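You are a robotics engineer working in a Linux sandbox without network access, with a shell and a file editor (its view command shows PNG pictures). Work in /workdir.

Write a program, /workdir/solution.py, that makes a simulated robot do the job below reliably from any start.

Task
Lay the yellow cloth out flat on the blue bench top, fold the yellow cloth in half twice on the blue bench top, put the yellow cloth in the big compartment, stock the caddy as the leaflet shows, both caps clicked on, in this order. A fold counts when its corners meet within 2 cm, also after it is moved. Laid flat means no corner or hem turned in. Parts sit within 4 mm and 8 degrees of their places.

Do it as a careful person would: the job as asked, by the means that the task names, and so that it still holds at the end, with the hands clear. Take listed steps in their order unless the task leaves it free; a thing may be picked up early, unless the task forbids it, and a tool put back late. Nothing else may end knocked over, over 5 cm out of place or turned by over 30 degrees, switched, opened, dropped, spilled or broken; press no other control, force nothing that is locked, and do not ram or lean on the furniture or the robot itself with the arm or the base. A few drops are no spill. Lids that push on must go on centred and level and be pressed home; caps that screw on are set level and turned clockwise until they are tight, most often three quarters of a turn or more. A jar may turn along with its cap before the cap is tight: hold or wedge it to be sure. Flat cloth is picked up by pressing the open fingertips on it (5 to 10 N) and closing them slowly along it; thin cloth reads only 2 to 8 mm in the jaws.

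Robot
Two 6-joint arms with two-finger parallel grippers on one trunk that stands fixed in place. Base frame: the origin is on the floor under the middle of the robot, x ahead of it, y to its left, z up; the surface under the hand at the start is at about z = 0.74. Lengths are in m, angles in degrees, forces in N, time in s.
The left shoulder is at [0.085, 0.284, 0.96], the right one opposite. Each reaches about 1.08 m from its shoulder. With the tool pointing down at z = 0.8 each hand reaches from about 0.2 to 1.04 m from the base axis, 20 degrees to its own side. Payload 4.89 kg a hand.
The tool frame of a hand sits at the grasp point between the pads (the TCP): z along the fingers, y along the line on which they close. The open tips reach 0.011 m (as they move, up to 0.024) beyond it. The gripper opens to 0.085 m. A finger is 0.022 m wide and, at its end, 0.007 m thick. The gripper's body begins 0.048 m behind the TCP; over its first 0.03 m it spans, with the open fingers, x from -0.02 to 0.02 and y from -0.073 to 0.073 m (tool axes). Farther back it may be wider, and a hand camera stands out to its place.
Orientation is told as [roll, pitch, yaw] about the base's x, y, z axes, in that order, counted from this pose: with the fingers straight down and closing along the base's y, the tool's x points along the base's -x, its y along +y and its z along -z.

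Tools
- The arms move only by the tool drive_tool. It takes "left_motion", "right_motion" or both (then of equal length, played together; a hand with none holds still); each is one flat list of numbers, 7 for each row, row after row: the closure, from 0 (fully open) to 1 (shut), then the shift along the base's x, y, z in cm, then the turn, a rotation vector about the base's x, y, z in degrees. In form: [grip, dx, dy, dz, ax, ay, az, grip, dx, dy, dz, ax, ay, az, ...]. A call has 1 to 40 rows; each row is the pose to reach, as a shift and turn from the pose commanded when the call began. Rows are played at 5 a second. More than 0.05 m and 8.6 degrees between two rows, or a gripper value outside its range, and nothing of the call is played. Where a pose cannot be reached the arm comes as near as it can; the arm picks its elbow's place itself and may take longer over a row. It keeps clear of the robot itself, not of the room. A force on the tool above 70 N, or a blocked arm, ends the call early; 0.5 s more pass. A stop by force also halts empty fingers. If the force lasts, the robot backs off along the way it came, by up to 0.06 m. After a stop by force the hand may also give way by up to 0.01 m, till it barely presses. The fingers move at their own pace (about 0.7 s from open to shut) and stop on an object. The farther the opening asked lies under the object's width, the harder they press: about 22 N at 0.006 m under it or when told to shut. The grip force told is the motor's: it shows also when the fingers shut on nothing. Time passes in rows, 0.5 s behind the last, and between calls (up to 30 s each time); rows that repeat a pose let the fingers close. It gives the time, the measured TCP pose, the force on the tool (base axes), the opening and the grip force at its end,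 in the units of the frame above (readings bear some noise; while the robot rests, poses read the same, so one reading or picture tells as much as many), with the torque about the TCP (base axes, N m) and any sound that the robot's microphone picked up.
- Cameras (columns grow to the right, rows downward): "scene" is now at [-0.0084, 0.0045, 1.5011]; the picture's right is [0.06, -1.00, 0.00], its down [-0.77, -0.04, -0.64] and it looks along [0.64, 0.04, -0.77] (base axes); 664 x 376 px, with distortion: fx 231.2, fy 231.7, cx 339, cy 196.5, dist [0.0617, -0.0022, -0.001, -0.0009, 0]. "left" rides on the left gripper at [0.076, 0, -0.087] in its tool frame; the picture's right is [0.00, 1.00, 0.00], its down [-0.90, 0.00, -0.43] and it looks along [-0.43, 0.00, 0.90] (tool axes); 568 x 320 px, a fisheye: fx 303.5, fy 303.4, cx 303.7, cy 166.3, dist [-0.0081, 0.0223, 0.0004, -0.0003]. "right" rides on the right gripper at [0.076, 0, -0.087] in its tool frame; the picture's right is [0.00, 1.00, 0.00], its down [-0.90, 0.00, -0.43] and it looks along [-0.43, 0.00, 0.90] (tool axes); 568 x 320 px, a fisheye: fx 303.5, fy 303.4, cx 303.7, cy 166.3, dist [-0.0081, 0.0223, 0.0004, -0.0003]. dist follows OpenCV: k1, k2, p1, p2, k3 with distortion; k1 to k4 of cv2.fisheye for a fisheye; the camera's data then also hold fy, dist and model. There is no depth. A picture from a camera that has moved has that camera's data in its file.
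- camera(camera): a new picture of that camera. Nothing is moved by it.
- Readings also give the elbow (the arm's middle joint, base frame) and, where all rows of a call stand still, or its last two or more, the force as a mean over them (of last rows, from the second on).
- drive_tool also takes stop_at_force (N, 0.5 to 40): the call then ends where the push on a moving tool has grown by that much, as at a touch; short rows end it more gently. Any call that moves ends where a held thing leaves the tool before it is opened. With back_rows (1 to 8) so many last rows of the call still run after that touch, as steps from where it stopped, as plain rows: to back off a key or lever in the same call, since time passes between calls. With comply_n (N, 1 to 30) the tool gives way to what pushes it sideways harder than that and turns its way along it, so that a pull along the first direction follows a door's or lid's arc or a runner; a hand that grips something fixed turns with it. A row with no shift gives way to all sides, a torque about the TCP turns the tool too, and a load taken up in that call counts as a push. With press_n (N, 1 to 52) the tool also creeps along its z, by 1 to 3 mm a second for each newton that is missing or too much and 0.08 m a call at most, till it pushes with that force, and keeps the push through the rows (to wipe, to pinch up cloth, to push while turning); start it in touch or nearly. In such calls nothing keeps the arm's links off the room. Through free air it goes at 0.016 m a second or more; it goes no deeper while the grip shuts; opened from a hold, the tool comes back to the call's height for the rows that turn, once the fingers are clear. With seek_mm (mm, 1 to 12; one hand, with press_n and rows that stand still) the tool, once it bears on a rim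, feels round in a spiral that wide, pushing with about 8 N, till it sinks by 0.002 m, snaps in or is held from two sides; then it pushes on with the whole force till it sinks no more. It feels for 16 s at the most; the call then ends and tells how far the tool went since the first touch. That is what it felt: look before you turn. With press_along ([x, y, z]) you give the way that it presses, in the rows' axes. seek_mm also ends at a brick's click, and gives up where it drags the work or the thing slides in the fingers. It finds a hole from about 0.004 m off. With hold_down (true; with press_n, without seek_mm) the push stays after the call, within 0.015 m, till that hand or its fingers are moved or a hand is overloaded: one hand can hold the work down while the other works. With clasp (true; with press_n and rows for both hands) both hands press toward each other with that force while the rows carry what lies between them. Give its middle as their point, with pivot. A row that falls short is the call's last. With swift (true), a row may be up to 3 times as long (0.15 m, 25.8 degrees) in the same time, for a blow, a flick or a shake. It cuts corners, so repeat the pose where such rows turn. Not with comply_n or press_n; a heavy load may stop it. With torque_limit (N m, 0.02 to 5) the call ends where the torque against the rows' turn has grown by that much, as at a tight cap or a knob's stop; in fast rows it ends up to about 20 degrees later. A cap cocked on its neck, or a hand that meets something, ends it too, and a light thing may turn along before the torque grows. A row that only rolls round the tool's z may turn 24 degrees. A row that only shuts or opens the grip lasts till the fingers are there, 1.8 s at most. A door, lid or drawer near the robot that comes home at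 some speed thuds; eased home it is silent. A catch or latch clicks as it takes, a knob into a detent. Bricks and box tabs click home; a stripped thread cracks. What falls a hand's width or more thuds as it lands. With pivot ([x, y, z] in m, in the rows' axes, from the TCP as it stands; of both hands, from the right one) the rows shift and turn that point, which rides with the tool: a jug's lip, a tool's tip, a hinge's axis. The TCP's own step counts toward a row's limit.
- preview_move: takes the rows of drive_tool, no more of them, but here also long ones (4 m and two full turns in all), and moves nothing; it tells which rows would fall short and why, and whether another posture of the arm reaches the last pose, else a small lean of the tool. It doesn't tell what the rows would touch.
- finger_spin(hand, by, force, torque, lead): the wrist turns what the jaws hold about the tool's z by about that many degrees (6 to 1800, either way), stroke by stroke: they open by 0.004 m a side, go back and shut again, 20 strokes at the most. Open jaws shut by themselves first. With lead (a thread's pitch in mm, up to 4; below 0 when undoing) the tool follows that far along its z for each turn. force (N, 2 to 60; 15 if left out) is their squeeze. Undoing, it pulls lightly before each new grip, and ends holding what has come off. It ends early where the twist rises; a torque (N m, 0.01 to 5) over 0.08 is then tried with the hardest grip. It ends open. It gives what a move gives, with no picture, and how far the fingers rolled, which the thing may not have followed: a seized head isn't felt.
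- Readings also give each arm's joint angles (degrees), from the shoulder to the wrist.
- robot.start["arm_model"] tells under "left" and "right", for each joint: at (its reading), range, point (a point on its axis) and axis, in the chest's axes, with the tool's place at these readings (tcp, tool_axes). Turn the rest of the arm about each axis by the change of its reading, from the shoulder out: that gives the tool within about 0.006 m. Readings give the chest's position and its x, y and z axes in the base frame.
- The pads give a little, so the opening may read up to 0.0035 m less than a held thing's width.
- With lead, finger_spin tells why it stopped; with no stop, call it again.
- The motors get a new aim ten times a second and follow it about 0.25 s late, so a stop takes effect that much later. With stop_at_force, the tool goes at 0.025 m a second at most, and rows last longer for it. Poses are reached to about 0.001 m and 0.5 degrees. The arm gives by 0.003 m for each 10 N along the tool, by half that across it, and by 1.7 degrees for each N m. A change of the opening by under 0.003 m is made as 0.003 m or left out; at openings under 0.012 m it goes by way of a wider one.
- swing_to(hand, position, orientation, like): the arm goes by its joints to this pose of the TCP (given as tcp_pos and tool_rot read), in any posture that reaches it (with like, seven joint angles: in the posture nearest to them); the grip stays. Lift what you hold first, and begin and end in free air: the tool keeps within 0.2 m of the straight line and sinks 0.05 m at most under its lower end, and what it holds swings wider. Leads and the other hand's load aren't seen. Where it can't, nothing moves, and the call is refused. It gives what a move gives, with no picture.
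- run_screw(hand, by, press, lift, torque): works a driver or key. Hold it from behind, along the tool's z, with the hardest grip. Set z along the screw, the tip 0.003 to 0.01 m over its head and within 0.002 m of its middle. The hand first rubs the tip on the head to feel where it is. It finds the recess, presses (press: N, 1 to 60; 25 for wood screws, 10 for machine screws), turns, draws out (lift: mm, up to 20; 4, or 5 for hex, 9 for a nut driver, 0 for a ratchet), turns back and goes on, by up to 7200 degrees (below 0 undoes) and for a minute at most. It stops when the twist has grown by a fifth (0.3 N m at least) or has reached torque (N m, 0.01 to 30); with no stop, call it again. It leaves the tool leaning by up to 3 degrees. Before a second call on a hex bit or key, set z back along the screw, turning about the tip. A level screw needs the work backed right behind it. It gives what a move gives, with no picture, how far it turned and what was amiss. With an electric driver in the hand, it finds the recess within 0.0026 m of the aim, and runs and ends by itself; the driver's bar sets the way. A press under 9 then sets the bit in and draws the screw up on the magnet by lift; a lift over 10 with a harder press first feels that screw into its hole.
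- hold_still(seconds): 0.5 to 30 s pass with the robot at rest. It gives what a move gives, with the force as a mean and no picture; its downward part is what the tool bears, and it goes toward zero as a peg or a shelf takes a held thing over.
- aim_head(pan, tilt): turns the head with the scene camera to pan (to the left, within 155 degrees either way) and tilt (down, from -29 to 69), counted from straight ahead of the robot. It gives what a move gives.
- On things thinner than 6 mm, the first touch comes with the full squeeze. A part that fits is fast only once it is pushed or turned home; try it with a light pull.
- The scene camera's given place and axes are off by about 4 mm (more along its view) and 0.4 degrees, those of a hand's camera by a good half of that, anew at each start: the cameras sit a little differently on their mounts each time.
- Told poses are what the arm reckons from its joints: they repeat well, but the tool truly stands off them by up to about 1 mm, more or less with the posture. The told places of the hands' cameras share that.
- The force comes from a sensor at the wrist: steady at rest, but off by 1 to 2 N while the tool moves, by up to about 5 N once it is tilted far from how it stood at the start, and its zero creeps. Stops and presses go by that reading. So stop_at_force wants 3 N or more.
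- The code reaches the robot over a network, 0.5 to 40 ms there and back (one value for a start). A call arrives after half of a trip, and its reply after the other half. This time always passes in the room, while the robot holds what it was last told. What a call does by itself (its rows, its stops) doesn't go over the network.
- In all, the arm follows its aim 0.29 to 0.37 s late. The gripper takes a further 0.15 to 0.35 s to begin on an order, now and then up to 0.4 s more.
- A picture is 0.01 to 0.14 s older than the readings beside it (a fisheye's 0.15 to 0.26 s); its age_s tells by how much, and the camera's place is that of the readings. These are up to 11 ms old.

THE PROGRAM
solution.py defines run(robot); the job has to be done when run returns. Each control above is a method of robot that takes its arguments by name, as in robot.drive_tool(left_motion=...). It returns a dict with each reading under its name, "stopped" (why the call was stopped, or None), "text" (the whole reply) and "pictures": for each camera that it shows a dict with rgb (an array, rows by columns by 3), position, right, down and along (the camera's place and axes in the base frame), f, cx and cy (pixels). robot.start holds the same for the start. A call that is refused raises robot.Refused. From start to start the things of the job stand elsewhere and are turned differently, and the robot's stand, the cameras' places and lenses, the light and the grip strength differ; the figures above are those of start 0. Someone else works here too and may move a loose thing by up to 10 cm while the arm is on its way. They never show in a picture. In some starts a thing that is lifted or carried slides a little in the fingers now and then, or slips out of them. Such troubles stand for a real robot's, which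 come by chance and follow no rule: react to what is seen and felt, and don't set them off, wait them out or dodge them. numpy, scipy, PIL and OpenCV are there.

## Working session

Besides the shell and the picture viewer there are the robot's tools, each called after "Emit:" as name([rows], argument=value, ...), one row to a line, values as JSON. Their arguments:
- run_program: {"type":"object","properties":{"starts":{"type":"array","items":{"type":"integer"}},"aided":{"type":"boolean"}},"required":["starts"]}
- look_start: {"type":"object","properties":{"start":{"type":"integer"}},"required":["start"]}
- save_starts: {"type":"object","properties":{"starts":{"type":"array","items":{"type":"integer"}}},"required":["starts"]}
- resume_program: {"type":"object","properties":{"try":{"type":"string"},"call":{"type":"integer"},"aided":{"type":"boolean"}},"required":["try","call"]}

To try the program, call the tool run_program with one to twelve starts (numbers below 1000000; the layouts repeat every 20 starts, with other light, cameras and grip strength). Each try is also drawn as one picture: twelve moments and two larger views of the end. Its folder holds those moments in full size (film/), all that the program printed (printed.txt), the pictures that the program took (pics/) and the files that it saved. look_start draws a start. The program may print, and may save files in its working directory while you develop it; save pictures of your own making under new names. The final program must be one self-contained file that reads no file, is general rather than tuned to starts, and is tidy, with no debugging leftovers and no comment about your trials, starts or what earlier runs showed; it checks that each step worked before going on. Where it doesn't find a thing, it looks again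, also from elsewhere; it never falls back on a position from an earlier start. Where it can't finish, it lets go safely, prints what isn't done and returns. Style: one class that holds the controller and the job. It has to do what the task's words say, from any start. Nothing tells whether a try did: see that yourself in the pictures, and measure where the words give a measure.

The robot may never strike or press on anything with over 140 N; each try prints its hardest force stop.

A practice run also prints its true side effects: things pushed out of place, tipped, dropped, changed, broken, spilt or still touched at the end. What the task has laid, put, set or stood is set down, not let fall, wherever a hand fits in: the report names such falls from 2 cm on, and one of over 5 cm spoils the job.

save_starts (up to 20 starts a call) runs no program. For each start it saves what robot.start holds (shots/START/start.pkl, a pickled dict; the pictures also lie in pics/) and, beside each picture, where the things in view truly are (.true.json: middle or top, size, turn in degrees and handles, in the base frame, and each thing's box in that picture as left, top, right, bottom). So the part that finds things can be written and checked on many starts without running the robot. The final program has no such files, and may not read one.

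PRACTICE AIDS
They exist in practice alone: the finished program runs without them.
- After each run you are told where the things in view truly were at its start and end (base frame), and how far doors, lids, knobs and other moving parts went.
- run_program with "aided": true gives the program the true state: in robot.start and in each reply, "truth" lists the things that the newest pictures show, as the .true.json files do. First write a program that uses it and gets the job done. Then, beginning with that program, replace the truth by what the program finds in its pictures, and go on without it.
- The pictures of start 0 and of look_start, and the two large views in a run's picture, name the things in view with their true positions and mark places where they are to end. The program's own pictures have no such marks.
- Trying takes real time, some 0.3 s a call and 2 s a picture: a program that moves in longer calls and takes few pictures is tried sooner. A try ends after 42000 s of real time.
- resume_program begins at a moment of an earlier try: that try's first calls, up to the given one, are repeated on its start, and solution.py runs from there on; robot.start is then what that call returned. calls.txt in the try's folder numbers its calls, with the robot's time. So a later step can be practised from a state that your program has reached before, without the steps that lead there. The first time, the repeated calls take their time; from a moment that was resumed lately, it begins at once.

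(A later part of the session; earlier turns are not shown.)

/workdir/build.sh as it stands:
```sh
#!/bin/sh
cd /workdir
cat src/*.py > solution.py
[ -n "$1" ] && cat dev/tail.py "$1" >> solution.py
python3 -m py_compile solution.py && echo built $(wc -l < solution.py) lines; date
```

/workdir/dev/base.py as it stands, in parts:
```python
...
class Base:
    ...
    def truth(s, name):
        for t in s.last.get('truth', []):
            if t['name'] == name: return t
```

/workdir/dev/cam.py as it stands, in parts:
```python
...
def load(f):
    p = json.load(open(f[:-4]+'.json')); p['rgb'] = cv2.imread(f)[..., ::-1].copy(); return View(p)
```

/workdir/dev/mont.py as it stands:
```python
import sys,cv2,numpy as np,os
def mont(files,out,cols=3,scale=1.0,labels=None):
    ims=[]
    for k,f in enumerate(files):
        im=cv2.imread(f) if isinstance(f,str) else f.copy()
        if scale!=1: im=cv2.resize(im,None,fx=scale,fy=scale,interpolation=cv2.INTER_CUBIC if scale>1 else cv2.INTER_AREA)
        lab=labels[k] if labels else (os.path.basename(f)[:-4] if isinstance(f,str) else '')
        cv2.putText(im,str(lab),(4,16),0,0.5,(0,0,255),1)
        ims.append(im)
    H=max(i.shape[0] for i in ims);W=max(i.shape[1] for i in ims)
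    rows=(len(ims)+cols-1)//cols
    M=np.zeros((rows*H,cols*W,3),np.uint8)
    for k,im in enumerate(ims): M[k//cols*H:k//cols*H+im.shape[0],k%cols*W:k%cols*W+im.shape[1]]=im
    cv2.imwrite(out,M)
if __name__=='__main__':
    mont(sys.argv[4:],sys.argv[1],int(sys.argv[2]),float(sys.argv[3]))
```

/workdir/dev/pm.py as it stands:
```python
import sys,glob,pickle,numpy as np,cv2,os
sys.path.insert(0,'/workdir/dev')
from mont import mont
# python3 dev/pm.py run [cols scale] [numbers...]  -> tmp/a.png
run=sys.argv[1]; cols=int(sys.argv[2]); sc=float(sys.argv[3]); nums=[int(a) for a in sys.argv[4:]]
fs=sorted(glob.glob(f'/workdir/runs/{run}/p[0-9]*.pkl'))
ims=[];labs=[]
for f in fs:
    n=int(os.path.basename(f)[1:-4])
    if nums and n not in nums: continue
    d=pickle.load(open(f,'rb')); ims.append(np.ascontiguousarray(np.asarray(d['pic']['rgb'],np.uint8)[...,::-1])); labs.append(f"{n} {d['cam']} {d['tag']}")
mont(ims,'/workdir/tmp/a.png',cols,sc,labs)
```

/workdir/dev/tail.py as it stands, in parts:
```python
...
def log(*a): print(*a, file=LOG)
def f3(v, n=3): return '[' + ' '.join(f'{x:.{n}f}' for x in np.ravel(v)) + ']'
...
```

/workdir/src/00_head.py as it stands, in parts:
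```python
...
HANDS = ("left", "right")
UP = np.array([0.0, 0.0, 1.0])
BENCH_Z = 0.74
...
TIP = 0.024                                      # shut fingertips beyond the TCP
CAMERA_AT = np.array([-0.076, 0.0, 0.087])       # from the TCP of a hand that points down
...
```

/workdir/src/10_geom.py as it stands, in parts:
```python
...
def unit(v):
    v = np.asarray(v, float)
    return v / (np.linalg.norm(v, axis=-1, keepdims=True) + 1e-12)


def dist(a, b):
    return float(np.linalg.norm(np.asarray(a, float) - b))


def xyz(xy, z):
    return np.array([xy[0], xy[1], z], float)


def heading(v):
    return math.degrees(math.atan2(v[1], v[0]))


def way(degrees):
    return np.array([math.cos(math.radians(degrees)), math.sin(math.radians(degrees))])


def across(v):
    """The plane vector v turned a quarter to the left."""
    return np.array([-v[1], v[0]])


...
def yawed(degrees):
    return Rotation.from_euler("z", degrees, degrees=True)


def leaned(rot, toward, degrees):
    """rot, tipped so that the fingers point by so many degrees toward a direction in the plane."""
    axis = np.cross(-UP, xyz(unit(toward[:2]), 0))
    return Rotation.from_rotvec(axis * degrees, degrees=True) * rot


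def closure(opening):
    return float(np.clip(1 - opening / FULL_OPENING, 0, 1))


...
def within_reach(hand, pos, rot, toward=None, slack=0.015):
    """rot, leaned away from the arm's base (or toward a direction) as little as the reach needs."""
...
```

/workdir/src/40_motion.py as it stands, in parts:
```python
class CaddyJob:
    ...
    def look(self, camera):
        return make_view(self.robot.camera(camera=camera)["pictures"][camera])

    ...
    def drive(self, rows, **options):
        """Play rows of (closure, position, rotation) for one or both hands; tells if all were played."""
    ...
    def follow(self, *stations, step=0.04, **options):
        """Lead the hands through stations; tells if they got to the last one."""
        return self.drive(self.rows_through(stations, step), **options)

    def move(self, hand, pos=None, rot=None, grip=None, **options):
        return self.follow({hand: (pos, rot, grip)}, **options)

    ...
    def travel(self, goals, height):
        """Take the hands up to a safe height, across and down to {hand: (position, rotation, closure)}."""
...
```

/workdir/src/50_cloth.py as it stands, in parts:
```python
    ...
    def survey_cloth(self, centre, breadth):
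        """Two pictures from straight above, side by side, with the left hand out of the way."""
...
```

```bash
cd /workdir; cat >> dev/tail.py <<'E'
RUN = int(os.path.basename(os.getcwd())[:3]) if 'runs' in os.getcwd() else 0
def corners(p): return np.array(p.truth['yellow cloth']['own_corners'])
def pinch2(j, G, opening, press=7, slow=0, h=0.83):
    j.travel({k:(xyz(at,BENCH_Z+TIP+0.015),yawed(y),closure(opening)) for k,(at,y) in G.items()},h)
    j.follow({k:(xyz(at,BENCH_Z+TIP+0.003-0.011*(opening/0.085)**2.5),) for k,(at,y) in G.items()},step=0.005)
    seq=[opening,opening]+(list(np.arange(opening-slow,0.0135,-slow)) if slow else [])+[0,0]
    j.drive({k:[(closure(o),j.pos[k],j.rot[k]) for o in seq] for k in G},press_n=press)
E
cat > dev/x5.py <<'E'
def exp(j, p):
    j.look('right')
    C=corners(p)[:,:2]; r=np.argsort(C[:,1])[:2]; r=r[np.argsort(C[r,0])]
    rot=leaned(yawed(90),way(90),52)
    def watch(at):
        cam=xyz(at+[0,-0.2],BENCH_Z+0.06)
        j.travel({'right':(cam-rot.apply(CAMERA_AT),rot,0.0)},0.86)
    for kind,opening,slow in (('mid',0.04,0),('mid',0.07,0.008),('near',0.045,0),('far',0.035,0)):
        j.look('scene'); C=corners(p)[:,:2]; u=unit(C[r[1]]-C[r[0]]); inw=across(u)
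        at={'mid':C[r].mean(0),'near':C[r[0]]+u*(opening/2-0.005),'far':C[r[1]]-u*(opening/2-0.005)}[kind]+inw*0.013
        watch(at)
        log('TRIAL',kind,opening,slow)
        G={'left':(at,heading(u)-90)}
        pinch2(j,G,opening,slow=slow); j.look('right')
        low=j.pos['left'].copy()
        j.move('left',low+0.05*UP,step=0.015); j.look('right')
        j.move('left',xyz(low,BENCH_Z+TIP+0.005),step=0.015)
        j.move('left',grip=closure(opening+0.02)); j.move('left',j.pos['left']+0.06*UP); j.look('right')
E
./build.sh dev/x5.py
```

```text
built 567 lines
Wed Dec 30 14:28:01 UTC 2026
```

Emit:
resume_program(try="runs/006_start18", call=49, aided=true)

```text
start 18: the program ran to its end; ended at 169 s after 49 calls; force stops 0; side effects: none; picture: runs/011_start18/film.png
truly, at the start (base frame, m): yellow cloth middle [0.663, -0.188, 0.762], its own corners [[0.561, -0.231, 0.741], [0.667, -0.206, 0.741], [0.741, -0.075, 0.752], [0.677, -0.262, 0.741]], 20% lying open; blue bench top top [0.78, 0.27, 0.74], turned -90.0 degrees; big compartment top [0.651, 0.275, 0.748], turned -90.0 degrees; cleaning caddy middle [0.65, 0.216, 0.756], turned -90.0 degrees; spray bottle middle [0.404, 0.316, 0.79], turned 135.0 degrees; dust puffer middle [0.467, 0.243, 0.8], turned -89.0 degrees; gel pot middle [0.471, 0.055, 0.766], turned -89.0 degrees; key brush middle [0.414, 0.119, 0.781], turned 113.0 degrees; swab tube middle [0.469, 0.149, 0.783], turned -89.0 degrees; spray cap middle [0.455, 0.313, 0.756], turned -72.0 degrees; swab tube cap middle [0.408, 0.191, 0.748], turned -141.0 degrees; caddy leaflet middle [0.922, 0.301, 0.873], turned -77.0 degrees; stock tray middle [0.468, 0.201, 0.746], turned -89.0 degrees
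truly, at the end (base frame, m): yellow cloth middle [0.576, -0.202, 0.744], its own corners [[0.431, -0.071, 0.741], [0.715, -0.081, 0.741], [0.65, -0.355, 0.743], [0.49, -0.354, 0.755]], 78% lying open; blue bench top top [0.78, 0.27, 0.74], turned -90.0 degrees; big compartment top [0.651, 0.275, 0.748], turned -90.0 degrees; cleaning caddy middle [0.65, 0.216, 0.756], turned -90.0 degrees; spray bottle middle [0.404, 0.316, 0.79], turned 135.0 degrees; dust puffer middle [0.467, 0.243, 0.8], turned -89.0 degrees; gel pot middle [0.471, 0.055, 0.766], turned -89.0 degrees; key brush middle [0.414, 0.119, 0.781], turned 113.0 degrees; swab tube middle [0.469, 0.149, 0.783], turned -89.0 degrees; spray cap middle [0.455, 0.313, 0.756], turned -72.0 degrees; swab tube cap middle [0.408, 0.191, 0.748], turned -141.0 degrees
```

```bash
cd /workdir; grep -vE "camera|travel" runs/011_start18/log.txt | cut -c1-130; python3 - <<'E'
import glob,pickle,numpy as np,sys,os
sys.path.insert(0,'dev')
from mont import mont
ims=[];L=[]
for f in sorted(glob.glob('runs/011_start18/p[0-9]*.pkl'))[1:]:
    d=pickle.load(open(f,'rb'))
    if d['cam']!='right': continue
    im=np.asarray(d['pic']['rgb'],np.uint8)[::-1,::-1,::-1]
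    ims.append(np.ascontiguousarray(im[80:240,130:400])); L.append(os.path.basename(f)[1:4])
mont(ims,'tmp/a.png',3,1.7,L)
E
```

```text
       cloth [429 -25 1][718 -39 1][717 -322 10][427 -315 2] open 0.99 top 10
TRIAL mid 0.04 0
#5 t110.7 pinch2 L[0.5727 -0.3055 0.7653][-0 -0 -91] F[-0.4 0.4 0.8] g39.6/0 
#6 t117.0 pinch2 L[0.5733 -0.3059 0.7663][0 0 -91] F[0.6 0.7 7.2] g2.7/6 
       cloth [429 -30 1][720 -44 1][701 -332 3][445 -324 1] open 0.94 top 17
#8 t118.5  L[0.5727 -0.3055 0.8119][0 0 -91] F[-0.3 0.2 -0.5] g2.7/6 
       cloth [431 -38 1][719 -53 1][683 -338 3][457 -330 2] open 0.89 top 61
#10 t119.8  L[0.5734 -0.3059 0.7695][-0 0 -91] F[-0.2 0.1 1.2] g2.7/7 
       cloth [431 -38 1][720 -61 1][676 -346 3][456 -330 1] open 0.89 top 22
#11 t121.5  L[0.5733 -0.3058 0.7697][-0 0 -91] F[-0.3 0.0 0.6] g60.0/0 
       cloth [431 -37 1][720 -61 1][675 -346 3][451 -328 1] open 0.89 top 26
#12 t122.5  L[0.5733 -0.3060 0.8294][0 0 -91] F[-0.3 -0.2 -0.5] g60.0/0 
TRIAL mid 0.07 0.008
#17 t127.6 pinch2 L[0.5639 -0.3235 0.7605][-0 -0 -95] F[0.0 0.1 0.7] g70.0/0 
       cloth [431 -37 1][720 -61 1][675 -346 3][448 -327 1] open 0.89 top 28
#18 t132.9 pinch2 L[0.5641 -0.3241 0.7663][0 -0 -95] F[-1.4 -0.6 7.3] g2.4/40 
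       cloth [432 -47 1][720 -73 1][641 -352 3][482 -339 1] open 0.8 top 55
#20 t134.4  L[0.5642 -0.3238 0.8126][0 -0 -95] F[-0.1 0.1 -0.3] g2.4/41 
       cloth [433 -57 1][717 -85 1][624 -357 5][502 -345 1] open 0.74 top 102
#22 t135.7  L[0.5642 -0.3237 0.7688][0 -0 -95] F[0.0 0.1 0.8] g2.4/41 
       cloth [433 -56 1][717 -84 1][640 -352 3][485 -343 1] open 0.76 top 58
#23 t137.3  L[0.5641 -0.3237 0.7689][0 -0 -95] F[0.3 0.0 0.6] g85.3/0 
       cloth [433 -57 1][717 -84 1][641 -352 3][478 -343 1] open 0.77 top 36
#24 t138.4  L[0.5639 -0.3238 0.8292][0 -0 -95] F[-0.2 0.2 -0.2] g85.3/0 
       cloth [433 -57 1][717 -84 1][641 -352 3][475 -344 1] open 0.77 top 24
TRIAL near 0.045 0
#29 t143.3 pinch2 L[0.4928 -0.3317 0.7652][-0 0 -93] F[-0.1 -0.1 0.9] g45.2/0 
#30 t149.6 pinch2 L[0.4929 -0.3327 0.7661][0 -0 -93] F[-1.1 -0.3 7.1] g4.0/6 
       cloth [430 -63 1][716 -82 1][640 -354 3][494 -335 11] open 0.76 top 22
#32 t151.1  L[0.4925 -0.3314 0.8123][0 0 -93] F[-0.1 0.4 -0.1] g1.6/41 
       cloth [430 -63 1][716 -82 1][640 -354 3][492 -334 57] open 0.75 top 67
#34 t152.4  L[0.4934 -0.3330 0.7688][-0 0 -93] F[-0.5 0.3 0.4] g1.6/41 
       cloth [430 -63 1][716 -82 1][640 -353 3][493 -335 14] open 0.76 top 25
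#35 t153.9  L[0.4932 -0.3329 0.7690][-0 0 -93] F[-0.3 -0.1 0.1] g65.2/0 
       cloth [430 -63 1][716 -82 1][640 -353 3][477 -345 13] open 0.78 top 20
#36 t154.9  L[0.4935 -0.3331 0.8290][-0 0 -93] F[-0.4 0.0 -0.3] g65.2/0 
TRIAL far 0.035 0
#41 t161.6 pinch2 L[0.6283 -0.3396 0.7671][4 -5 -93] F[-0.3 -0.1 2.8] g35.2/0 
       cloth [430 -63 1][716 -82 1][640 -354 3][478 -345 13] open 0.78 top 20
#42 t163.7 pinch2 L[0.6285 -0.3397 0.7665][4 -5 -93] F[-2.1 0.3 5.9] g0.0/32 
       cloth [431 -71 1][715 -81 1][654 -355 1][490 -354 16] open 0.79 top 20
#44 t165.4  L[0.6274 -0.3390 0.8135][4 -5 -93] F[-0.2 -0.1 -0.2] g0.0/31 
       cloth [431 -71 1][715 -81 1][657 -353 3][490 -354 16] open 0.78 top 21
#46 t166.7  L[0.6298 -0.3407 0.7691][4 -5 -93] F[-0.4 -0.3 1.2] g0.0/32 
#47 t168.3  L[0.6298 -0.3406 0.7685][4 -5 -93] F[-0.3 -0.2 0.5] g55.2/0 
       cloth [431 -71 1][715 -81 1][650 -355 3][490 -354 16] open 0.78 top 29
#48 t169.4  L[0.6288 -0.3397 0.8081][4 -5 -93] F[-0.1 -0.2 -0.1] g55.2/0  left hand out of reach, approached as far as the arm can
       cloth [431 -71 1][715 -81 1][650 -355 3][490 -354 15] open 0.78 top 24
wall 194
```

View /workdir/tmp/a.png

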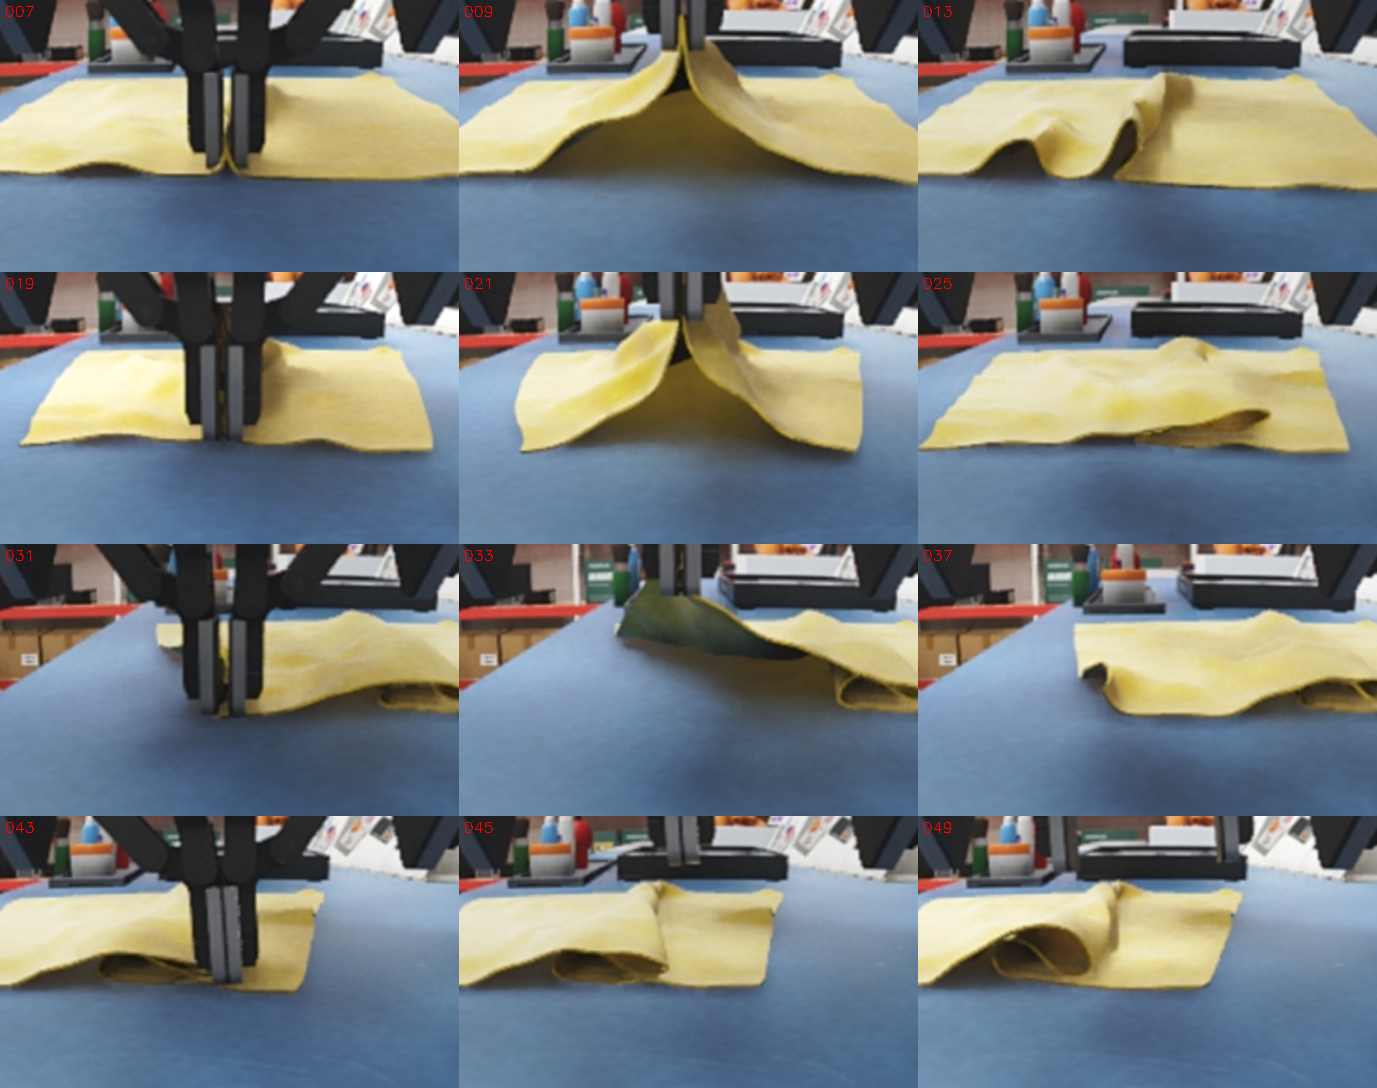

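```bash
cd /workdir
cat > dev/x6.py <<'E'
def spread(p):
    C=corners(p); D=np.linalg.norm(C[:,None]-C[None],axis=-1); return f3(D[np.triu_indices(4,1)]*1000,0)
def draglay(j, ends, d, hang):
    st=[]
    for back,z in [(0.20,hang+0.03),(0.20,hang+0.005),(0.17,hang-0.012),(0.14,hang-0.03),(0.10,hang*0.55),(0.06,hang*0.32),(0.03,hang*0.16),(0.01,0.012),(0,0.007)]:
        st.append({h:(xyz(e-d*back,BENCH_Z+TIP+z),) for h,e in ends.items()})
    j.follow(st[0]); j.follow(*st[1:5],step=0.02); j.follow(*st[5:],step=0.02)
def exp(j, p):
    j.look('right')
    C=corners(p)[:,:2]; cen=C.mean(0); o=np.argsort(-C[:,1]); sides=[o[:2],o[2:]]
    G={}
    for h,k,s in zip(HANDS,sides,(1,-1)):
        u=C[k[0]]-C[k[1]]; u=unit(u*np.sign(u[0])); at=C[k].mean(0)-s*across(u)*0.015
        G[h]=(at,heading(u)+90*s)
    pinch2(j,G,0.04)
    j.follow({h:(xyz(j.pos[h],BENCH_Z+TIP+0.08),) for h in HANDS},step=0.02)
    j.follow({h:(xyz(j.pos[h],BENCH_Z+TIP+0.165),) for h in HANDS},step=0.02); j.look('scene'); j.look('left')
    w=dist(j.pos['left'],j.pos['right'])
    d=np.array([1.0,0]); ends={h:np.array([0.63,cen[1]+s*w/2]) for h,s in zip(HANDS,(1,-1))}
    draglay(j,ends,d,0.127)
    j.follow({h:(None,None,closure(0.03)) for h in HANDS},{h:(j.pos[h]+0.06*UP,) for h in HANDS},step=0.02)
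    log('FOLD1',spread(p))
    c=j.survey_cloth(np.array([0.56,cen[1]]),0.3)
    C=corners(p)[:,:2]; o=np.argsort(-C[:,1]); L,R=C[o[:2]].mean(0),C[o[2:]].mean(0); u=unit(L-R)
    at=(L+R)/2-across(u)*0.068
    pinch2(j,{'right':(at,heading(u)-90)},0.045,press=9)
    j.look('right')
    j.move('right',xyz(j.pos['right'],BENCH_Z+TIP+0.08),step=0.02); j.look('left')
    j.move('right',xyz(j.pos['right'],BENCH_Z+TIP+0.165),step=0.02); j.look('scene'); j.look('right')
    draglay(j,{'right':np.array([0.56,-0.12])},np.array([0,1.0]),0.125)
    j.follow({'right':(None,None,closure(0.03))},{'right':(j.pos['right']+0.06*UP,)},step=0.02)
    log('FOLD2',spread(p))
    c=j.survey_cloth(np.array([0.56,-0.19]),0.2)
E
./build.sh dev/x6.py
```

```text
built 582 lines
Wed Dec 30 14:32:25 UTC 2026
```

Emit:
resume_program(try="runs/006_start18", call=49, aided=true)

```text
start 18: the program ran to its end; ended at 154 s after 33 calls; force stops 0; side effects: none; picture: runs/012_start18/film.png
truly, at the start (base frame, m): yellow cloth middle [0.663, -0.188, 0.762], its own corners [[0.561, -0.231, 0.741], [0.667, -0.206, 0.741], [0.741, -0.075, 0.752], [0.677, -0.262, 0.741]], 20% lying open; blue bench top top [0.78, 0.27, 0.74], turned -90.0 degrees; big compartment top [0.651, 0.275, 0.748], turned -90.0 degrees; cleaning caddy middle [0.65, 0.216, 0.756], turned -90.0 degrees; spray bottle middle [0.404, 0.316, 0.79], turned 135.0 degrees; dust puffer middle [0.467, 0.243, 0.8], turned -89.0 degrees; gel pot middle [0.471, 0.055, 0.766], turned -89.0 degrees; key brush middle [0.414, 0.119, 0.781], turned 113.0 degrees; swab tube middle [0.469, 0.149, 0.783], turned -89.0 degrees; spray cap middle [0.455, 0.313, 0.756], turned -72.0 degrees; swab tube cap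 middle [0.408, 0.191, 0.748], turned -141.0 degrees; caddy leaflet middle [0.922, 0.301, 0.873], turned -77.0 degrees; stock tray middle [0.468, 0.201, 0.746], turned -89.0 degrees
truly, at the end (base frame, m): yellow cloth middle [0.567, -0.175, 0.747], its own corners [[0.487, -0.23, 0.741], [0.518, -0.249, 0.741], [0.508, -0.247, 0.745], [0.512, -0.257, 0.746]], 26% lying open; blue bench top top [0.78, 0.27, 0.74], turned -90.0 degrees; big compartment top [0.651, 0.275, 0.748], turned -90.0 degrees; cleaning caddy middle [0.65, 0.216, 0.756], turned -90.0 degrees; spray bottle middle [0.404, 0.316, 0.79], turned 135.0 degrees; dust puffer middle [0.467, 0.243, 0.8], turned -89.0 degrees; gel pot middle [0.471, 0.055, 0.766], turned -89.0 degrees; key brush middle [0.414, 0.119, 0.781], turned 113.0 degrees; swab tube middle [0.469, 0.149, 0.783], turned -89.0 degrees; spray cap middle [0.455, 0.313, 0.756], turned -72.0 degrees; swab tube cap middle [0.408, 0.191, 0.748], turned -141.0 degrees; stock tray middle [0.468, 0.201, 0.746], turned -89.0 degrees
```

```bash
cd /workdir; grep -vE "camera|travel" runs/012_start18/log.txt | cut -c1-170; python3 dev/pm.py 012_start18 3 0.75
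```

```text
       cloth [429 -25 1][718 -39 1][717 -322 10][427 -315 2] open 0.99 top 10
#3 t103.8 pinch2 L[0.5729 -0.0467 0.7654][-0 -0 87] F[-0.3 0.1 0.3] g39.6/0 R[0.5728 -0.3038 0.7661][0 0 -92] F[0.0 0.0 1.1] g39.6/0 
#4 t110.1 pinch2 L[0.5737 -0.0472 0.7659][-0 0 87] F[-0.7 0.9 6.4] g2.7/4 R[0.5730 -0.3036 0.7659][0 -0 -92] F[-2.6 -0.1 9.3] g2.7/5 
       cloth [444 -23 1][702 -35 1][702 -324 3][443 -318 2] open 0.89 top 16
#5 t111.8  L[0.5730 -0.0470 0.8432][-0 0 87] F[-0.6 0.2 -0.6] g2.7/4 R[0.5727 -0.3035 0.8439][0 -0 -92] F[0.2 -0.5 -0.3] g2.7/5 
       cloth [477 -28 1][660 -37 1][662 -320 2][482 -317 1] open 0.62 top 93
#6 t113.4  L[0.5732 -0.0468 0.9281][-0 0 87] F[-0.2 -0.2 -0.7] g2.7/5 R[0.5727 -0.3036 0.9289][0 -0 -92] F[0.1 0.2 -0.3] g2.7/4 
       cloth [573 -25 30][575 -36 36][585 -321 33][565 -318 31] open 0.1 top 178
#9 t115.0 draglay L[0.4294 -0.0464 0.9204][-0 0 87] F[0.2 0.0 0.1] g2.7/4 R[0.4290 -0.3036 0.9203][0 0 -92] F[0.0 0.4 0.0] g2.7/5 
       cloth [412 -24 24][416 -35 29][431 -320 24][406 -317 24] open 0.11 top 170
#10 t117.4 draglay L[0.5293 -0.0466 0.8330][-0 0 87] F[-0.2 0.1 0.2] g2.7/4 R[0.5298 -0.3036 0.8334][0 -0 -92] F[-0.1 0.0 -0.1] g2.7/4 
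       cloth [426 -26 10][436 -34 5][435 -321 1][426 -316 3] open 0.38 top 83
#11 t119.7 draglay L[0.6292 -0.0461 0.7700][-0 0 87] F[-0.6 0.0 0.6] g2.7/4 R[0.6291 -0.3034 0.7712][0 -0 -92] F[-0.3 0.0 0.9] g2.7/5 
       cloth [496 -24 9][500 -34 6][500 -322 1][495 -318 3] open 0.49 top 21
#12 t122.0  L[0.6290 -0.0461 0.8303][-0 0 87] F[-0.1 0.1 0.2] g29.6/0 R[0.6286 -0.3034 0.8311][0 -0 -92] F[0.2 0.0 -0.6] g30.0/0 
       cloth [496 -24 9][499 -34 6][500 -322 1][495 -318 4] open 0.5 top 16
FOLD1 [11 298 294 288 284 7]
#18 t133.1 pinch2 R[0.5650 -0.1751 0.7650][-0 0 0] F[0.6 0.8 0.2] g45.2/0 
#19 t136.6 pinch2 R[0.5655 -0.1744 0.7662][-0 -0 0] F[-1.0 0.8 9.2] g2.4/41 
       cloth [495 -43 10][499 -50 6][504 -308 1][500 -304 3] open 0.44 top 43
#21 t138.2  R[0.5645 -0.1744 0.8430][-0 0 0] F[-0.1 -0.9 -1.2] g2.4/41 
       cloth [494 -90 10][499 -96 6][507 -269 1][503 -264 3] open 0.3 top 103
#23 t139.9  R[0.5643 -0.1747 0.9291][-0 0 0] F[-0.1 -0.1 -0.4] g2.4/41 
       cloth [500 -171 35][519 -166 31][508 -178 33][508 -189 42] open 0.09 top 183
#26 t141.5 draglay R[0.5599 -0.3206 0.9190][-0 0 0] F[0.3 0.2 -0.4] g2.4/41 
       cloth [496 -317 24][514 -316 21][503 -327 23][505 -334 30] open 0.09 top 173
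#27 t143.9 draglay R[0.5607 -0.2198 0.8331][-0 0 0] F[0.6 -0.9 -0.4] g2.4/40 
       cloth [487 -284 1][515 -302 1][506 -301 2][508 -326 1] open 0.21 top 87
#28 t146.2 draglay R[0.5603 -0.1203 0.7715][-0 0 0] F[-0.2 -1.0 1.2] g2.4/41 
       cloth [487 -230 1][518 -249 1][508 -246 5][512 -255 6] open 0.25 top 39
#29 t148.1  R[0.5601 -0.1202 0.8311][-0 0 0] F[0.4 0.0 -0.5] g30.4/0 
       cloth [487 -230 1][518 -249 1][508 -247 5][512 -257 6] open 0.26 top 33
FOLD2 [36 27 37 11 11 11]
wall 197
```

View /workdir/tmp/a.png

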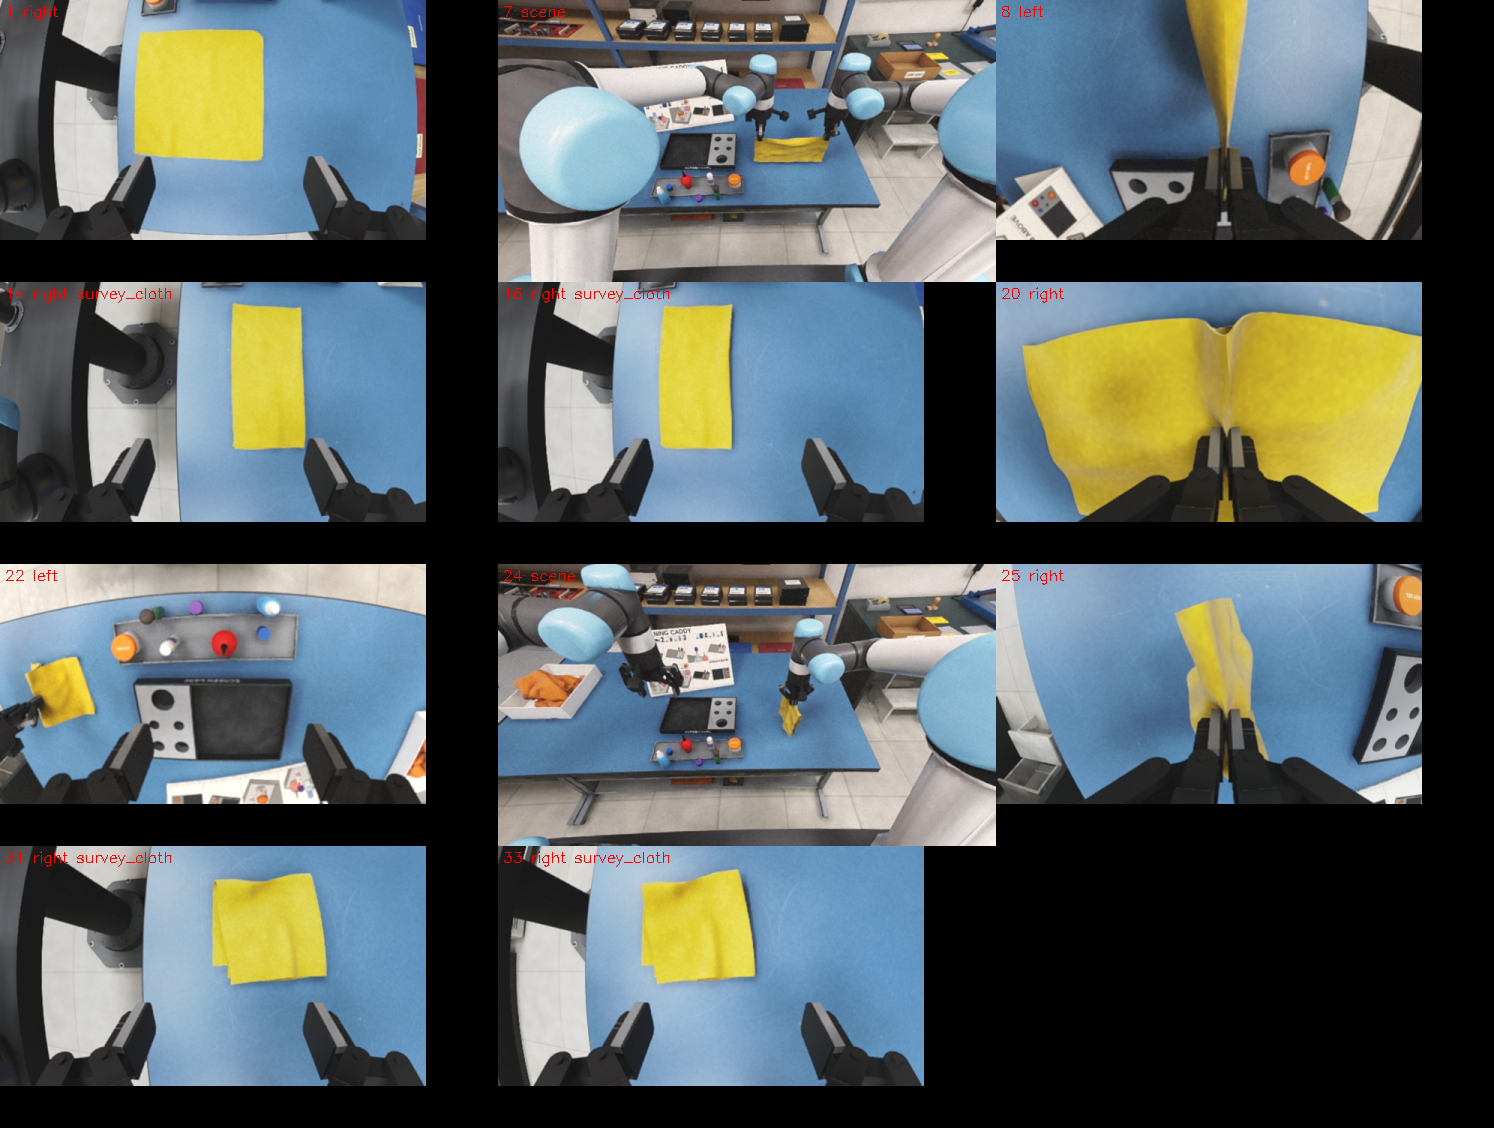

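```bash
cd /workdir
python3 - <<'E'
import json
for s in range(20):
    d=json.load(open(f'shots/{s}/pics/000_scene.true.json')); d=d if isinstance(d,list) else d['things']
    T={t['name']:t for t in d}
    g=lambda n,k='centre':T.get(n,{}).get(k,T.get(n,{}).get('top'))
    b=g('blue bench top'); 
    print(s,'near %.2f right %.2f'%(b[0]-.39,b[1]-.77),'comp',g('big compartment')[:2] if g('big compartment') else None,'caddy',g('cleaning caddy')[:2],T['cleaning caddy']['yaw'],'tray',g('stock tray')[:2],'leaf',g('caddy leaflet')[:2],T['caddy leaflet']['yaw'],'cloth',g('yellow cloth')[:2],'miny %.2f'%min(t['centre'][1] for n,t in T.items() if 'centre' in t and n not in('yellow cloth',)))
E
cat > dev/x7.py <<'E'
def spread(p):
    C=corners(p); D=np.linalg.norm(C[:,None]-C[None],axis=-1); return f3(D[np.triu_indices(4,1)]*1000,0)
def pose(tip,rot): return tip+TIP*rot.apply(UP),rot
def pinch3(j,G,opening,press=7):
    j.travel({h:(*pose(xyz(at,BENCH_Z+0.02),r),closure(opening)) for h,(at,r) in G.items()},0.85)
    j.follow({h:pose(xyz(at,BENCH_Z+0.004),r) for h,(at,r) in G.items()},step=0.005)
    j.drive({k:[(closure(o),j.pos[k],j.rot[k]) for o in (opening,opening,0,0)] for k in G},press_n=press,press_along=[0,0,-1])
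def draglay(j, ends, d, hang, slide, floor=BENCH_Z, rots=None, high=0.03):
    st=[]; rots=rots or dict(j.rot); L=hang+slide
    for back,z in [(L+0.005,hang+high),(L+0.005,hang+0.004),(hang-0.008,hang-0.02),(hang*0.45,hang*0.42),(0.012,0.013),(0,0.008)]:
        st.append({h:pose(xyz(e-d*back,floor+z),rots[h]) for h,e in ends.items()})
    j.follow(st[0]); j.follow(*st[1:4],step=0.015); j.follow(*st[4:],step=0.015)
def exp(j, p):
    j.look('right')
    C=corners(p)[:,:2]; cen=C.mean(0); o=np.argsort(C[:,0]); sides=[o[:2],o[2:]]
    G={}
    for h,k,s in zip(HANDS,sides,(1,-1)):
        u=C[k[0]]-C[k[1]]; u=unit(u*np.sign(u[1])); at=C[k].mean(0)-s*across(u)*0.015
        G[h]=(at,yawed(heading(u)-90))
    pinch3(j,G,0.04)
    j.follow({h:(xyz(j.pos[h],BENCH_Z+TIP+0.16),) for h in HANDS},step=0.02); j.look('scene')
    w=dist(j.pos['left'],j.pos['right'])
    d=np.array([0,1.0]); ends={h:np.array([cen[0]-s*w/2,-0.10]) for h,s in zip(HANDS,(1,-1))}
    draglay(j,ends,d,0.13,0.05)
    j.follow({h:(None,None,closure(0.03)) for h in HANDS},{h:(j.pos[h]+0.06*UP,) for h in HANDS},step=0.02)
    log('FOLD1',spread(p))
    c=j.survey_cloth(np.array([cen[0],-0.17]),0.3)
    C=corners(p)[:,:2]; o=np.argsort(-C[:,0]); F,N=C[o[:2]].mean(0),C[o[2:]].mean(0); u=unit(F-N); v=across(u)
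    mid=(F+N)/2; width=((c.edge-mid)@v)[np.abs((c.edge-mid)@u)<0.02].max(); log('width',width)
    lean=10
    G={'left':(mid+v*(width-0.015),leaned(yawed(heading(u)-90),-v,lean)),'right':(mid+v*0.015,leaned(yawed(heading(u)+90),v,lean))}
    pinch3(j,G,0.045,press=9)
    j.look('scene')
    j.follow({h:(xyz(j.pos[h],BENCH_Z+TIP+0.16),) for h in HANDS},step=0.02); j.look('scene')
    ends={h:np.array([0.65,G[h][0][1]]) for h in HANDS}
    draglay(j,ends,np.array([1.0,0]),0.125,0.05)
    j.follow({h:(None,None,closure(0.03)) for h in HANDS},{h:(j.pos[h]+0.06*UP,) for h in HANDS},step=0.02)
    log('FOLD2',spread(p))
    c=j.survey_cloth(np.array([0.58,-0.17]),0.2)
    pts=c.grid.xy[c.mask]; G={}
    ylo,yhi=pts[np.abs(pts[:,0]-0.63)<0.01][:,1].min(),pts[np.abs(pts[:,0]-0.63)<0.01][:,1].max()
    for h,y,s in (('left',yhi-0.017,1),('right',ylo+0.017,-1)):
        xe=pts[np.abs(pts[:,1]-y)<0.011][:,0].max(); G[h]=(np.array([xe+0.006-0.022,y]),leaned(yawed(-90*s),[0,-s],lean))
    pinch3(j,G,0.044,press=9)
    j.follow({h:(xyz(j.pos[h],BENCH_Z+TIP+0.16),) for h in HANDS},step=0.02); j.look('scene')
    comp=np.array(p.truth['big compartment']['top']); w=dist(G['left'][0],G['right'][0])
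    ends={h:comp[:2]+[0.058,s*w/2] for h,s in zip(HANDS,(1,-1))}
    rots={'left':j.rot['left'],'right':within_reach('right',xyz(ends['right'],0.92),j.rot['right'],[0,1])}
    j.follow({h:(xyz(j.pos[h],0.98),) for h in HANDS},{h:pose(xyz(ends[h]-[0.1,0],0.95),rots[h]) for h in HANDS})
    draglay(j,ends,np.array([1.0,0]),0.12,0.018,0.748,rots,0.05)
    j.follow({h:(None,None,closure(0.022)) for h in HANDS},{h:(j.pos[h]+0.06*UP,) for h in HANDS},step=0.02)
    log('STOWED',spread(p))
    j.travel({'right':(np.array([0.5,-0.2,1.0]),yawed(0),0),'left':(xyz(comp[:2]-[0.02,0],0.95),yawed(0),0)},0.93); j.look('left')
E
./build.sh dev/x7.py
```

```text
0 near 0.39 right -0.45 comp [0.646, 0.291] caddy [0.645, 0.232] -91.0 tray [0.468, 0.25] leaf [0.9, 0.328] -95.0 cloth [0.639, -0.17] miny 0.10
1 near 0.29 right -0.60 comp [0.558, 0.165] caddy [0.555, 0.106] -93.0 tray [0.384, 0.103] leaf [0.837, 0.198] -73.0 cloth [0.573, -0.243] miny -0.04
2 near 0.44 right -0.50 comp [0.703, 0.259] caddy [0.703, 0.2] -90.0 tray [0.518, 0.2] leaf [0.926, 0.273] -90.0 cloth [0.731, -0.175] miny 0.05
built 602 lines
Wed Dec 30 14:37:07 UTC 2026Traceback (most recent call last):
  File "<stdin>", line 7, in <module>
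TypeError: 'NoneType' object is not subscriptable
```

Emit:
resume_program(try="runs/006_start18", call=49, aided=true)

```text
start 18: the program ran to its end; ended at 186 s after 40 calls; force stops 0; side effects: none; picture: runs/013_start18/film.png
truly, at the start (base frame, m): yellow cloth middle [0.663, -0.188, 0.762], its own corners [[0.561, -0.231, 0.741], [0.667, -0.206, 0.741], [0.741, -0.075, 0.752], [0.677, -0.262, 0.741]], 20% lying open; blue bench top top [0.78, 0.27, 0.74], turned -90.0 degrees; big compartment top [0.651, 0.275, 0.748], turned -90.0 degrees; cleaning caddy middle [0.65, 0.216, 0.756], turned -90.0 degrees; spray bottle middle [0.404, 0.316, 0.79], turned 135.0 degrees; dust puffer middle [0.467, 0.243, 0.8], turned -89.0 degrees; gel pot middle [0.471, 0.055, 0.766], turned -89.0 degrees; key brush middle [0.414, 0.119, 0.781], turned 113.0 degrees; swab tube middle [0.469, 0.149, 0.783], turned -89.0 degrees; spray cap middle [0.455, 0.313, 0.756], turned -72.0 degrees; swab tube cap middle [0.408, 0.191, 0.748], turned -141.0 degrees; caddy leaflet middle [0.922, 0.301, 0.873], turned -77.0 degrees; stock tray middle [0.468, 0.201, 0.746], turned -89.0 degrees
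truly, at the end (base frame, m): yellow cloth middle [0.649, 0.261, 0.752], its own corners [[0.582, 0.184, 0.754], [0.584, 0.192, 0.749], [0.589, 0.192, 0.749], [0.589, 0.187, 0.757]], 26% lying open; blue bench top top [0.78, 0.27, 0.74], turned -90.0 degrees; big compartment top [0.651, 0.275, 0.748], turned -90.0 degrees; cleaning caddy middle [0.65, 0.216, 0.756], turned -90.0 degrees; spray bottle middle [0.404, 0.316, 0.79], turned 135.0 degrees; dust puffer middle [0.467, 0.243, 0.8], turned -89.0 degrees; gel pot middle [0.471, 0.055, 0.766], turned -89.0 degrees; key brush middle [0.414, 0.119, 0.781], turned 113.0 degrees; swab tube middle [0.469, 0.149, 0.783], turned -89.0 degrees; spray cap middle [0.455, 0.313, 0.756], turned -72.0 degrees; swab tube cap middle [0.408, 0.191, 0.748], turned -141.0 degrees; stock tray middle [0.468, 0.201, 0.746], turned -89.0 degrees; caddy leaflet middle [0.922, 0.301, 0.873], turned -77.0 degrees
```

```bash
cd /workdir; grep -vE "camera|survey" runs/013_start18/log.txt | cut -c1-200; python3 dev/pm.py 013_start18 3 0.75
```

```text
#2 t102.5 travel<pinch3 L[0.4438 -0.1704 0.7838][-0 0 -0] F[0.0 -0.3 0.1] g39.6/0 R[0.7030 -0.1805 0.7840][0 -0 -0] F[-0.3 0.2 1.0] g39.6/0 
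       cloth [429 -25 1][718 -39 1][717 -322 10][427 -315 2] open 0.99 top 10
#3 t104.0 pinch3 L[0.4434 -0.1703 0.7680][-0 0 -0] F[-0.3 0.0 0.5] g39.6/0 R[0.7025 -0.1805 0.7684][0 -0 -0] F[-0.1 -0.4 1.4] g39.6/0 
#4 t106.7 pinch3 L[0.4435 -0.1705 0.7659][-0 -0 -0] F[1.2 -1.1 6.3] g2.4/40 R[0.7026 -0.1803 0.7658][0 -0 -0] F[-1.5 -0.7 6.8] g2.4/41 
       cloth [428 -40 1][720 -54 1][718 -310 3][424 -299 2] open 0.89 top 17
#5 t109.2  L[0.4433 -0.1698 0.9226][-0 0 -0] F[-0.5 -0.2 -0.3] g2.4/41 R[0.7024 -0.1809 0.9224][0 -0 -0] F[-0.5 -0.2 -0.5] g2.4/41 
       cloth [426 -161 24][715 -182 31][722 -191 27][432 -181 26] open 0.07 top 172
#7 t111.4 draglay L[0.4432 -0.2850 0.9242][-0 0 -0] F[-0.2 0.8 0.2] g2.4/41 R[0.7028 -0.2839 0.9240][0 -0 -0] F[-0.5 -0.2 0.0] g2.4/41 
       cloth [426 -275 25][715 -283 33][722 -293 28][432 -298 27] open 0.09 top 174
#8 t115.6 draglay L[0.4433 -0.1588 0.8191][-0 0 -0] F[-0.2 -0.4 0.1] g2.4/41 R[0.7030 -0.1585 0.8186][0 -0 -1] F[-0.2 -0.5 0.1] g2.4/41 
       cloth [427 -263 1][717 -251 9][720 -270 14][432 -270 6] open 0.4 top 69
#9 t117.4 draglay L[0.4429 -0.0999 0.7728][-0 0 -0] F[-0.2 -0.6 0.6] g2.4/40 R[0.7030 -0.1004 0.7726][0 -0 -1] F[0.6 -0.9 0.9] g2.4/41 
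       cloth [425 -229 1][719 -224 7][721 -230 13][429 -232 5] open 0.48 top 22
#10 t119.5  L[0.4428 -0.0998 0.8324][-0 0 -0] F[0.0 0.1 -0.2] g30.4/0 R[0.7025 -0.1005 0.8321][0 -0 -1] F[0.0 -0.6 0.0] g30.4/0 
       cloth [425 -229 1][719 -224 7][721 -230 13][429 -233 5] open 0.49 top 14
FOLD1 [294 296 7 9 290 292]
width 0.1474535452715976
#15 t131.7 travel<pinch3 L[0.5721 -0.0930 0.7841][-0 -10 -89] F[-0.1 0.2 0.4] g45.2/0 R[0.5739 -0.2185 0.7845][0 -10 91] F[-0.2 0.6 0.4] g45.2/0 
#16 t133.2 pinch3 L[0.5721 -0.0929 0.7683][-0 -10 -89] F[-0.1 -0.2 0.3] g45.2/0 R[0.5739 -0.2185 0.7680][0 -10 91] F[0.2 1.0 0.1] g45.2/0 
       cloth [425 -229 1][719 -224 7][721 -230 13][429 -233 5] open 0.5 top 14
#17 t137.8 pinch3 L[0.5728 -0.0930 0.7670][0 -10 -89] F[1.0 -0.3 7.9] g3.2/40 R[0.5744 -0.2185 0.7677][-0 -10 91] F[-0.1 -0.1 9.5] g4.4/41 
       cloth [441 -231 1][702 -226 8][701 -232 13][446 -232 4] open 0.46 top 21
#19 t140.2  L[0.5708 -0.0925 0.9217][-0 -10 -89] F[-0.4 -0.2 -0.4] g3.2/39 R[0.5735 -0.2185 0.9236][0 -10 91] F[-0.6 1.2 -0.5] g4.0/40 
       cloth [567 -231 23][584 -225 27][587 -232 29][557 -231 30] open 0.06 top 174
#21 t141.4 draglay L[0.4701 -0.0925 0.9187][-0 -10 -89] F[0.2 -0.1 -0.2] g3.2/39 R[0.4686 -0.2181 0.9175][0 -10 91] F[0.7 0.0 -0.5] g4.0/41 
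       cloth [464 -227 16][483 -222 22][486 -229 24][453 -227 23] open 0.07 top 170
#22 t144.7 draglay L[0.5945 -0.0926 0.8160][0 -10 -89] F[-0.5 -0.2 0.1] g3.2/40 R[0.5946 -0.2180 0.8172][-0 -10 91] F[-0.2 -0.1 0.0] g4.0/41 
       cloth [480 -232 3][489 -229 1][498 -232 1][476 -227 6] open 0.21 top 68
#23 t146.4 draglay L[0.6510 -0.0922 0.7740][0 -10 -89] F[-1.9 0.2 5.1] g3.2/40 R[0.6511 -0.2180 0.7743][-0 -10 91] F[-2.3 0.6 5.7] g4.8/41 
       cloth [516 -232 4][523 -228 1][532 -232 1][516 -228 8] open 0.25 top 27
#24 t149.4  L[0.6504 -0.0922 0.8318][0 -10 -89] F[-0.1 -0.3 -0.3] g30.0/0 R[0.6506 -0.2178 0.8326][-0 -10 91] F[-0.5 0.7 -0.7] g30.4/0 
       cloth [519 -233 4][526 -229 1][535 -233 1][519 -229 8] open 0.26 top 20
FOLD2 [9 16 6 10 10 18]
#29 t163.9 travel<pinch3 L[0.6552 -0.0934 0.7835][0 -10 -90] F[-0.2 -0.4 0.3] g44.0/0 R[0.6545 -0.2208 0.7842][0 -10 90] F[0.2 0.4 0.4] g44.4/0 
#30 t165.4 pinch3 L[0.6552 -0.0933 0.7677][0 -10 -90] F[-0.4 0.0 0.2] g44.0/0 R[0.6545 -0.2208 0.7686][0 -10 90] F[-0.5 1.0 0.6] g44.4/0 
       cloth [519 -233 4][526 -229 1][535 -233 1][519 -229 8] open 0.26 top 18
#31 t167.7 pinch3 L[0.6555 -0.0941 0.7675][0 -11 -90] F[-2.1 -1.4 9.5] g3.2/40 R[0.6538 -0.2202 0.7698][-0 -10 90] F[-1.4 3.3 8.0] g8.4/41 
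       cloth [533 -232 6][538 -229 1][547 -234 1][537 -229 9] open 0.22 top 24
#32 t170.0  L[0.6553 -0.0931 0.9217][0 -10 -90] F[-0.3 -2.2 -0.5] g3.2/41 R[0.6541 -0.2201 0.9231][-0 -10 90] F[-0.1 1.7 -0.9] g3.6/41 
       cloth [634 -246 37][646 -242 40][649 -241 36][635 -237 54] open 0.08 top 179
#34 t173.3  L[0.6088 0.3392 0.9733][0 -10 -90] F[-0.3 -2.8 0.1] g3.2/41 R[0.6085 0.2122 0.9729][-0 -10 90] F[-0.6 1.8 -0.5] g3.6/41 
       cloth [601 188 85][613 193 89][618 192 86][600 198 101] open 0.08 top 229
#35 t174.3 draglay L[0.5661 0.3387 0.9416][0 -10 -90] F[-0.2 -2.9 0.4] g3.2/41 R[0.5661 0.2113 0.9409][-0 -10 90] F[0.3 2.2 0.2] g3.6/41 
       cloth [562 188 53][575 193 57][578 192 55][560 198 69] open 0.08 top 197
#36 t177.6 draglay L[0.6547 0.3387 0.8222][0 -10 -90] F[-0.4 -2.6 -0.2] g3.2/40 R[0.6546 0.2114 0.8208][-0 -10 90] F[0.2 3.2 0.6] g3.6/41 
       cloth [557 188 9][572 196 9][584 192 9][560 193 17] open 0.19 top 77
#37 t179.3 draglay L[0.7085 0.3382 0.7797][-0 -10 -90] F[-1.0 -2.0 1.1] g3.2/41 R[0.7096 0.2117 0.7798][-0 -10 90] F[-1.9 2.7 3.6] g3.6/41 
       cloth [592 180 13][593 189 9][598 188 9][599 184 18] open 0.23 top 36
#38 t181.4  L[0.7091 0.3385 0.8397][0 -10 -90] F[-0.2 -0.4 0.0] g22.0/0 R[0.7095 0.2107 0.8383][-0 -10 90] F[0.2 0.2 -0.2] g21.6/0 
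       cloth [582 184 14][584 192 9][589 192 9][589 187 17] open 0.26 top 30
STOWED [10 12 8 5 11 9]
#39 t186.2 travel L[0.6314 0.2752 0.9503][0 0 0] F[-0.5 0.3 0.2] g85.3/0 R[0.4999 -0.1989 1.0001][-0 0 -0] F[-0.2 -0.2 -0.7] g85.3/0 
wall 327
```

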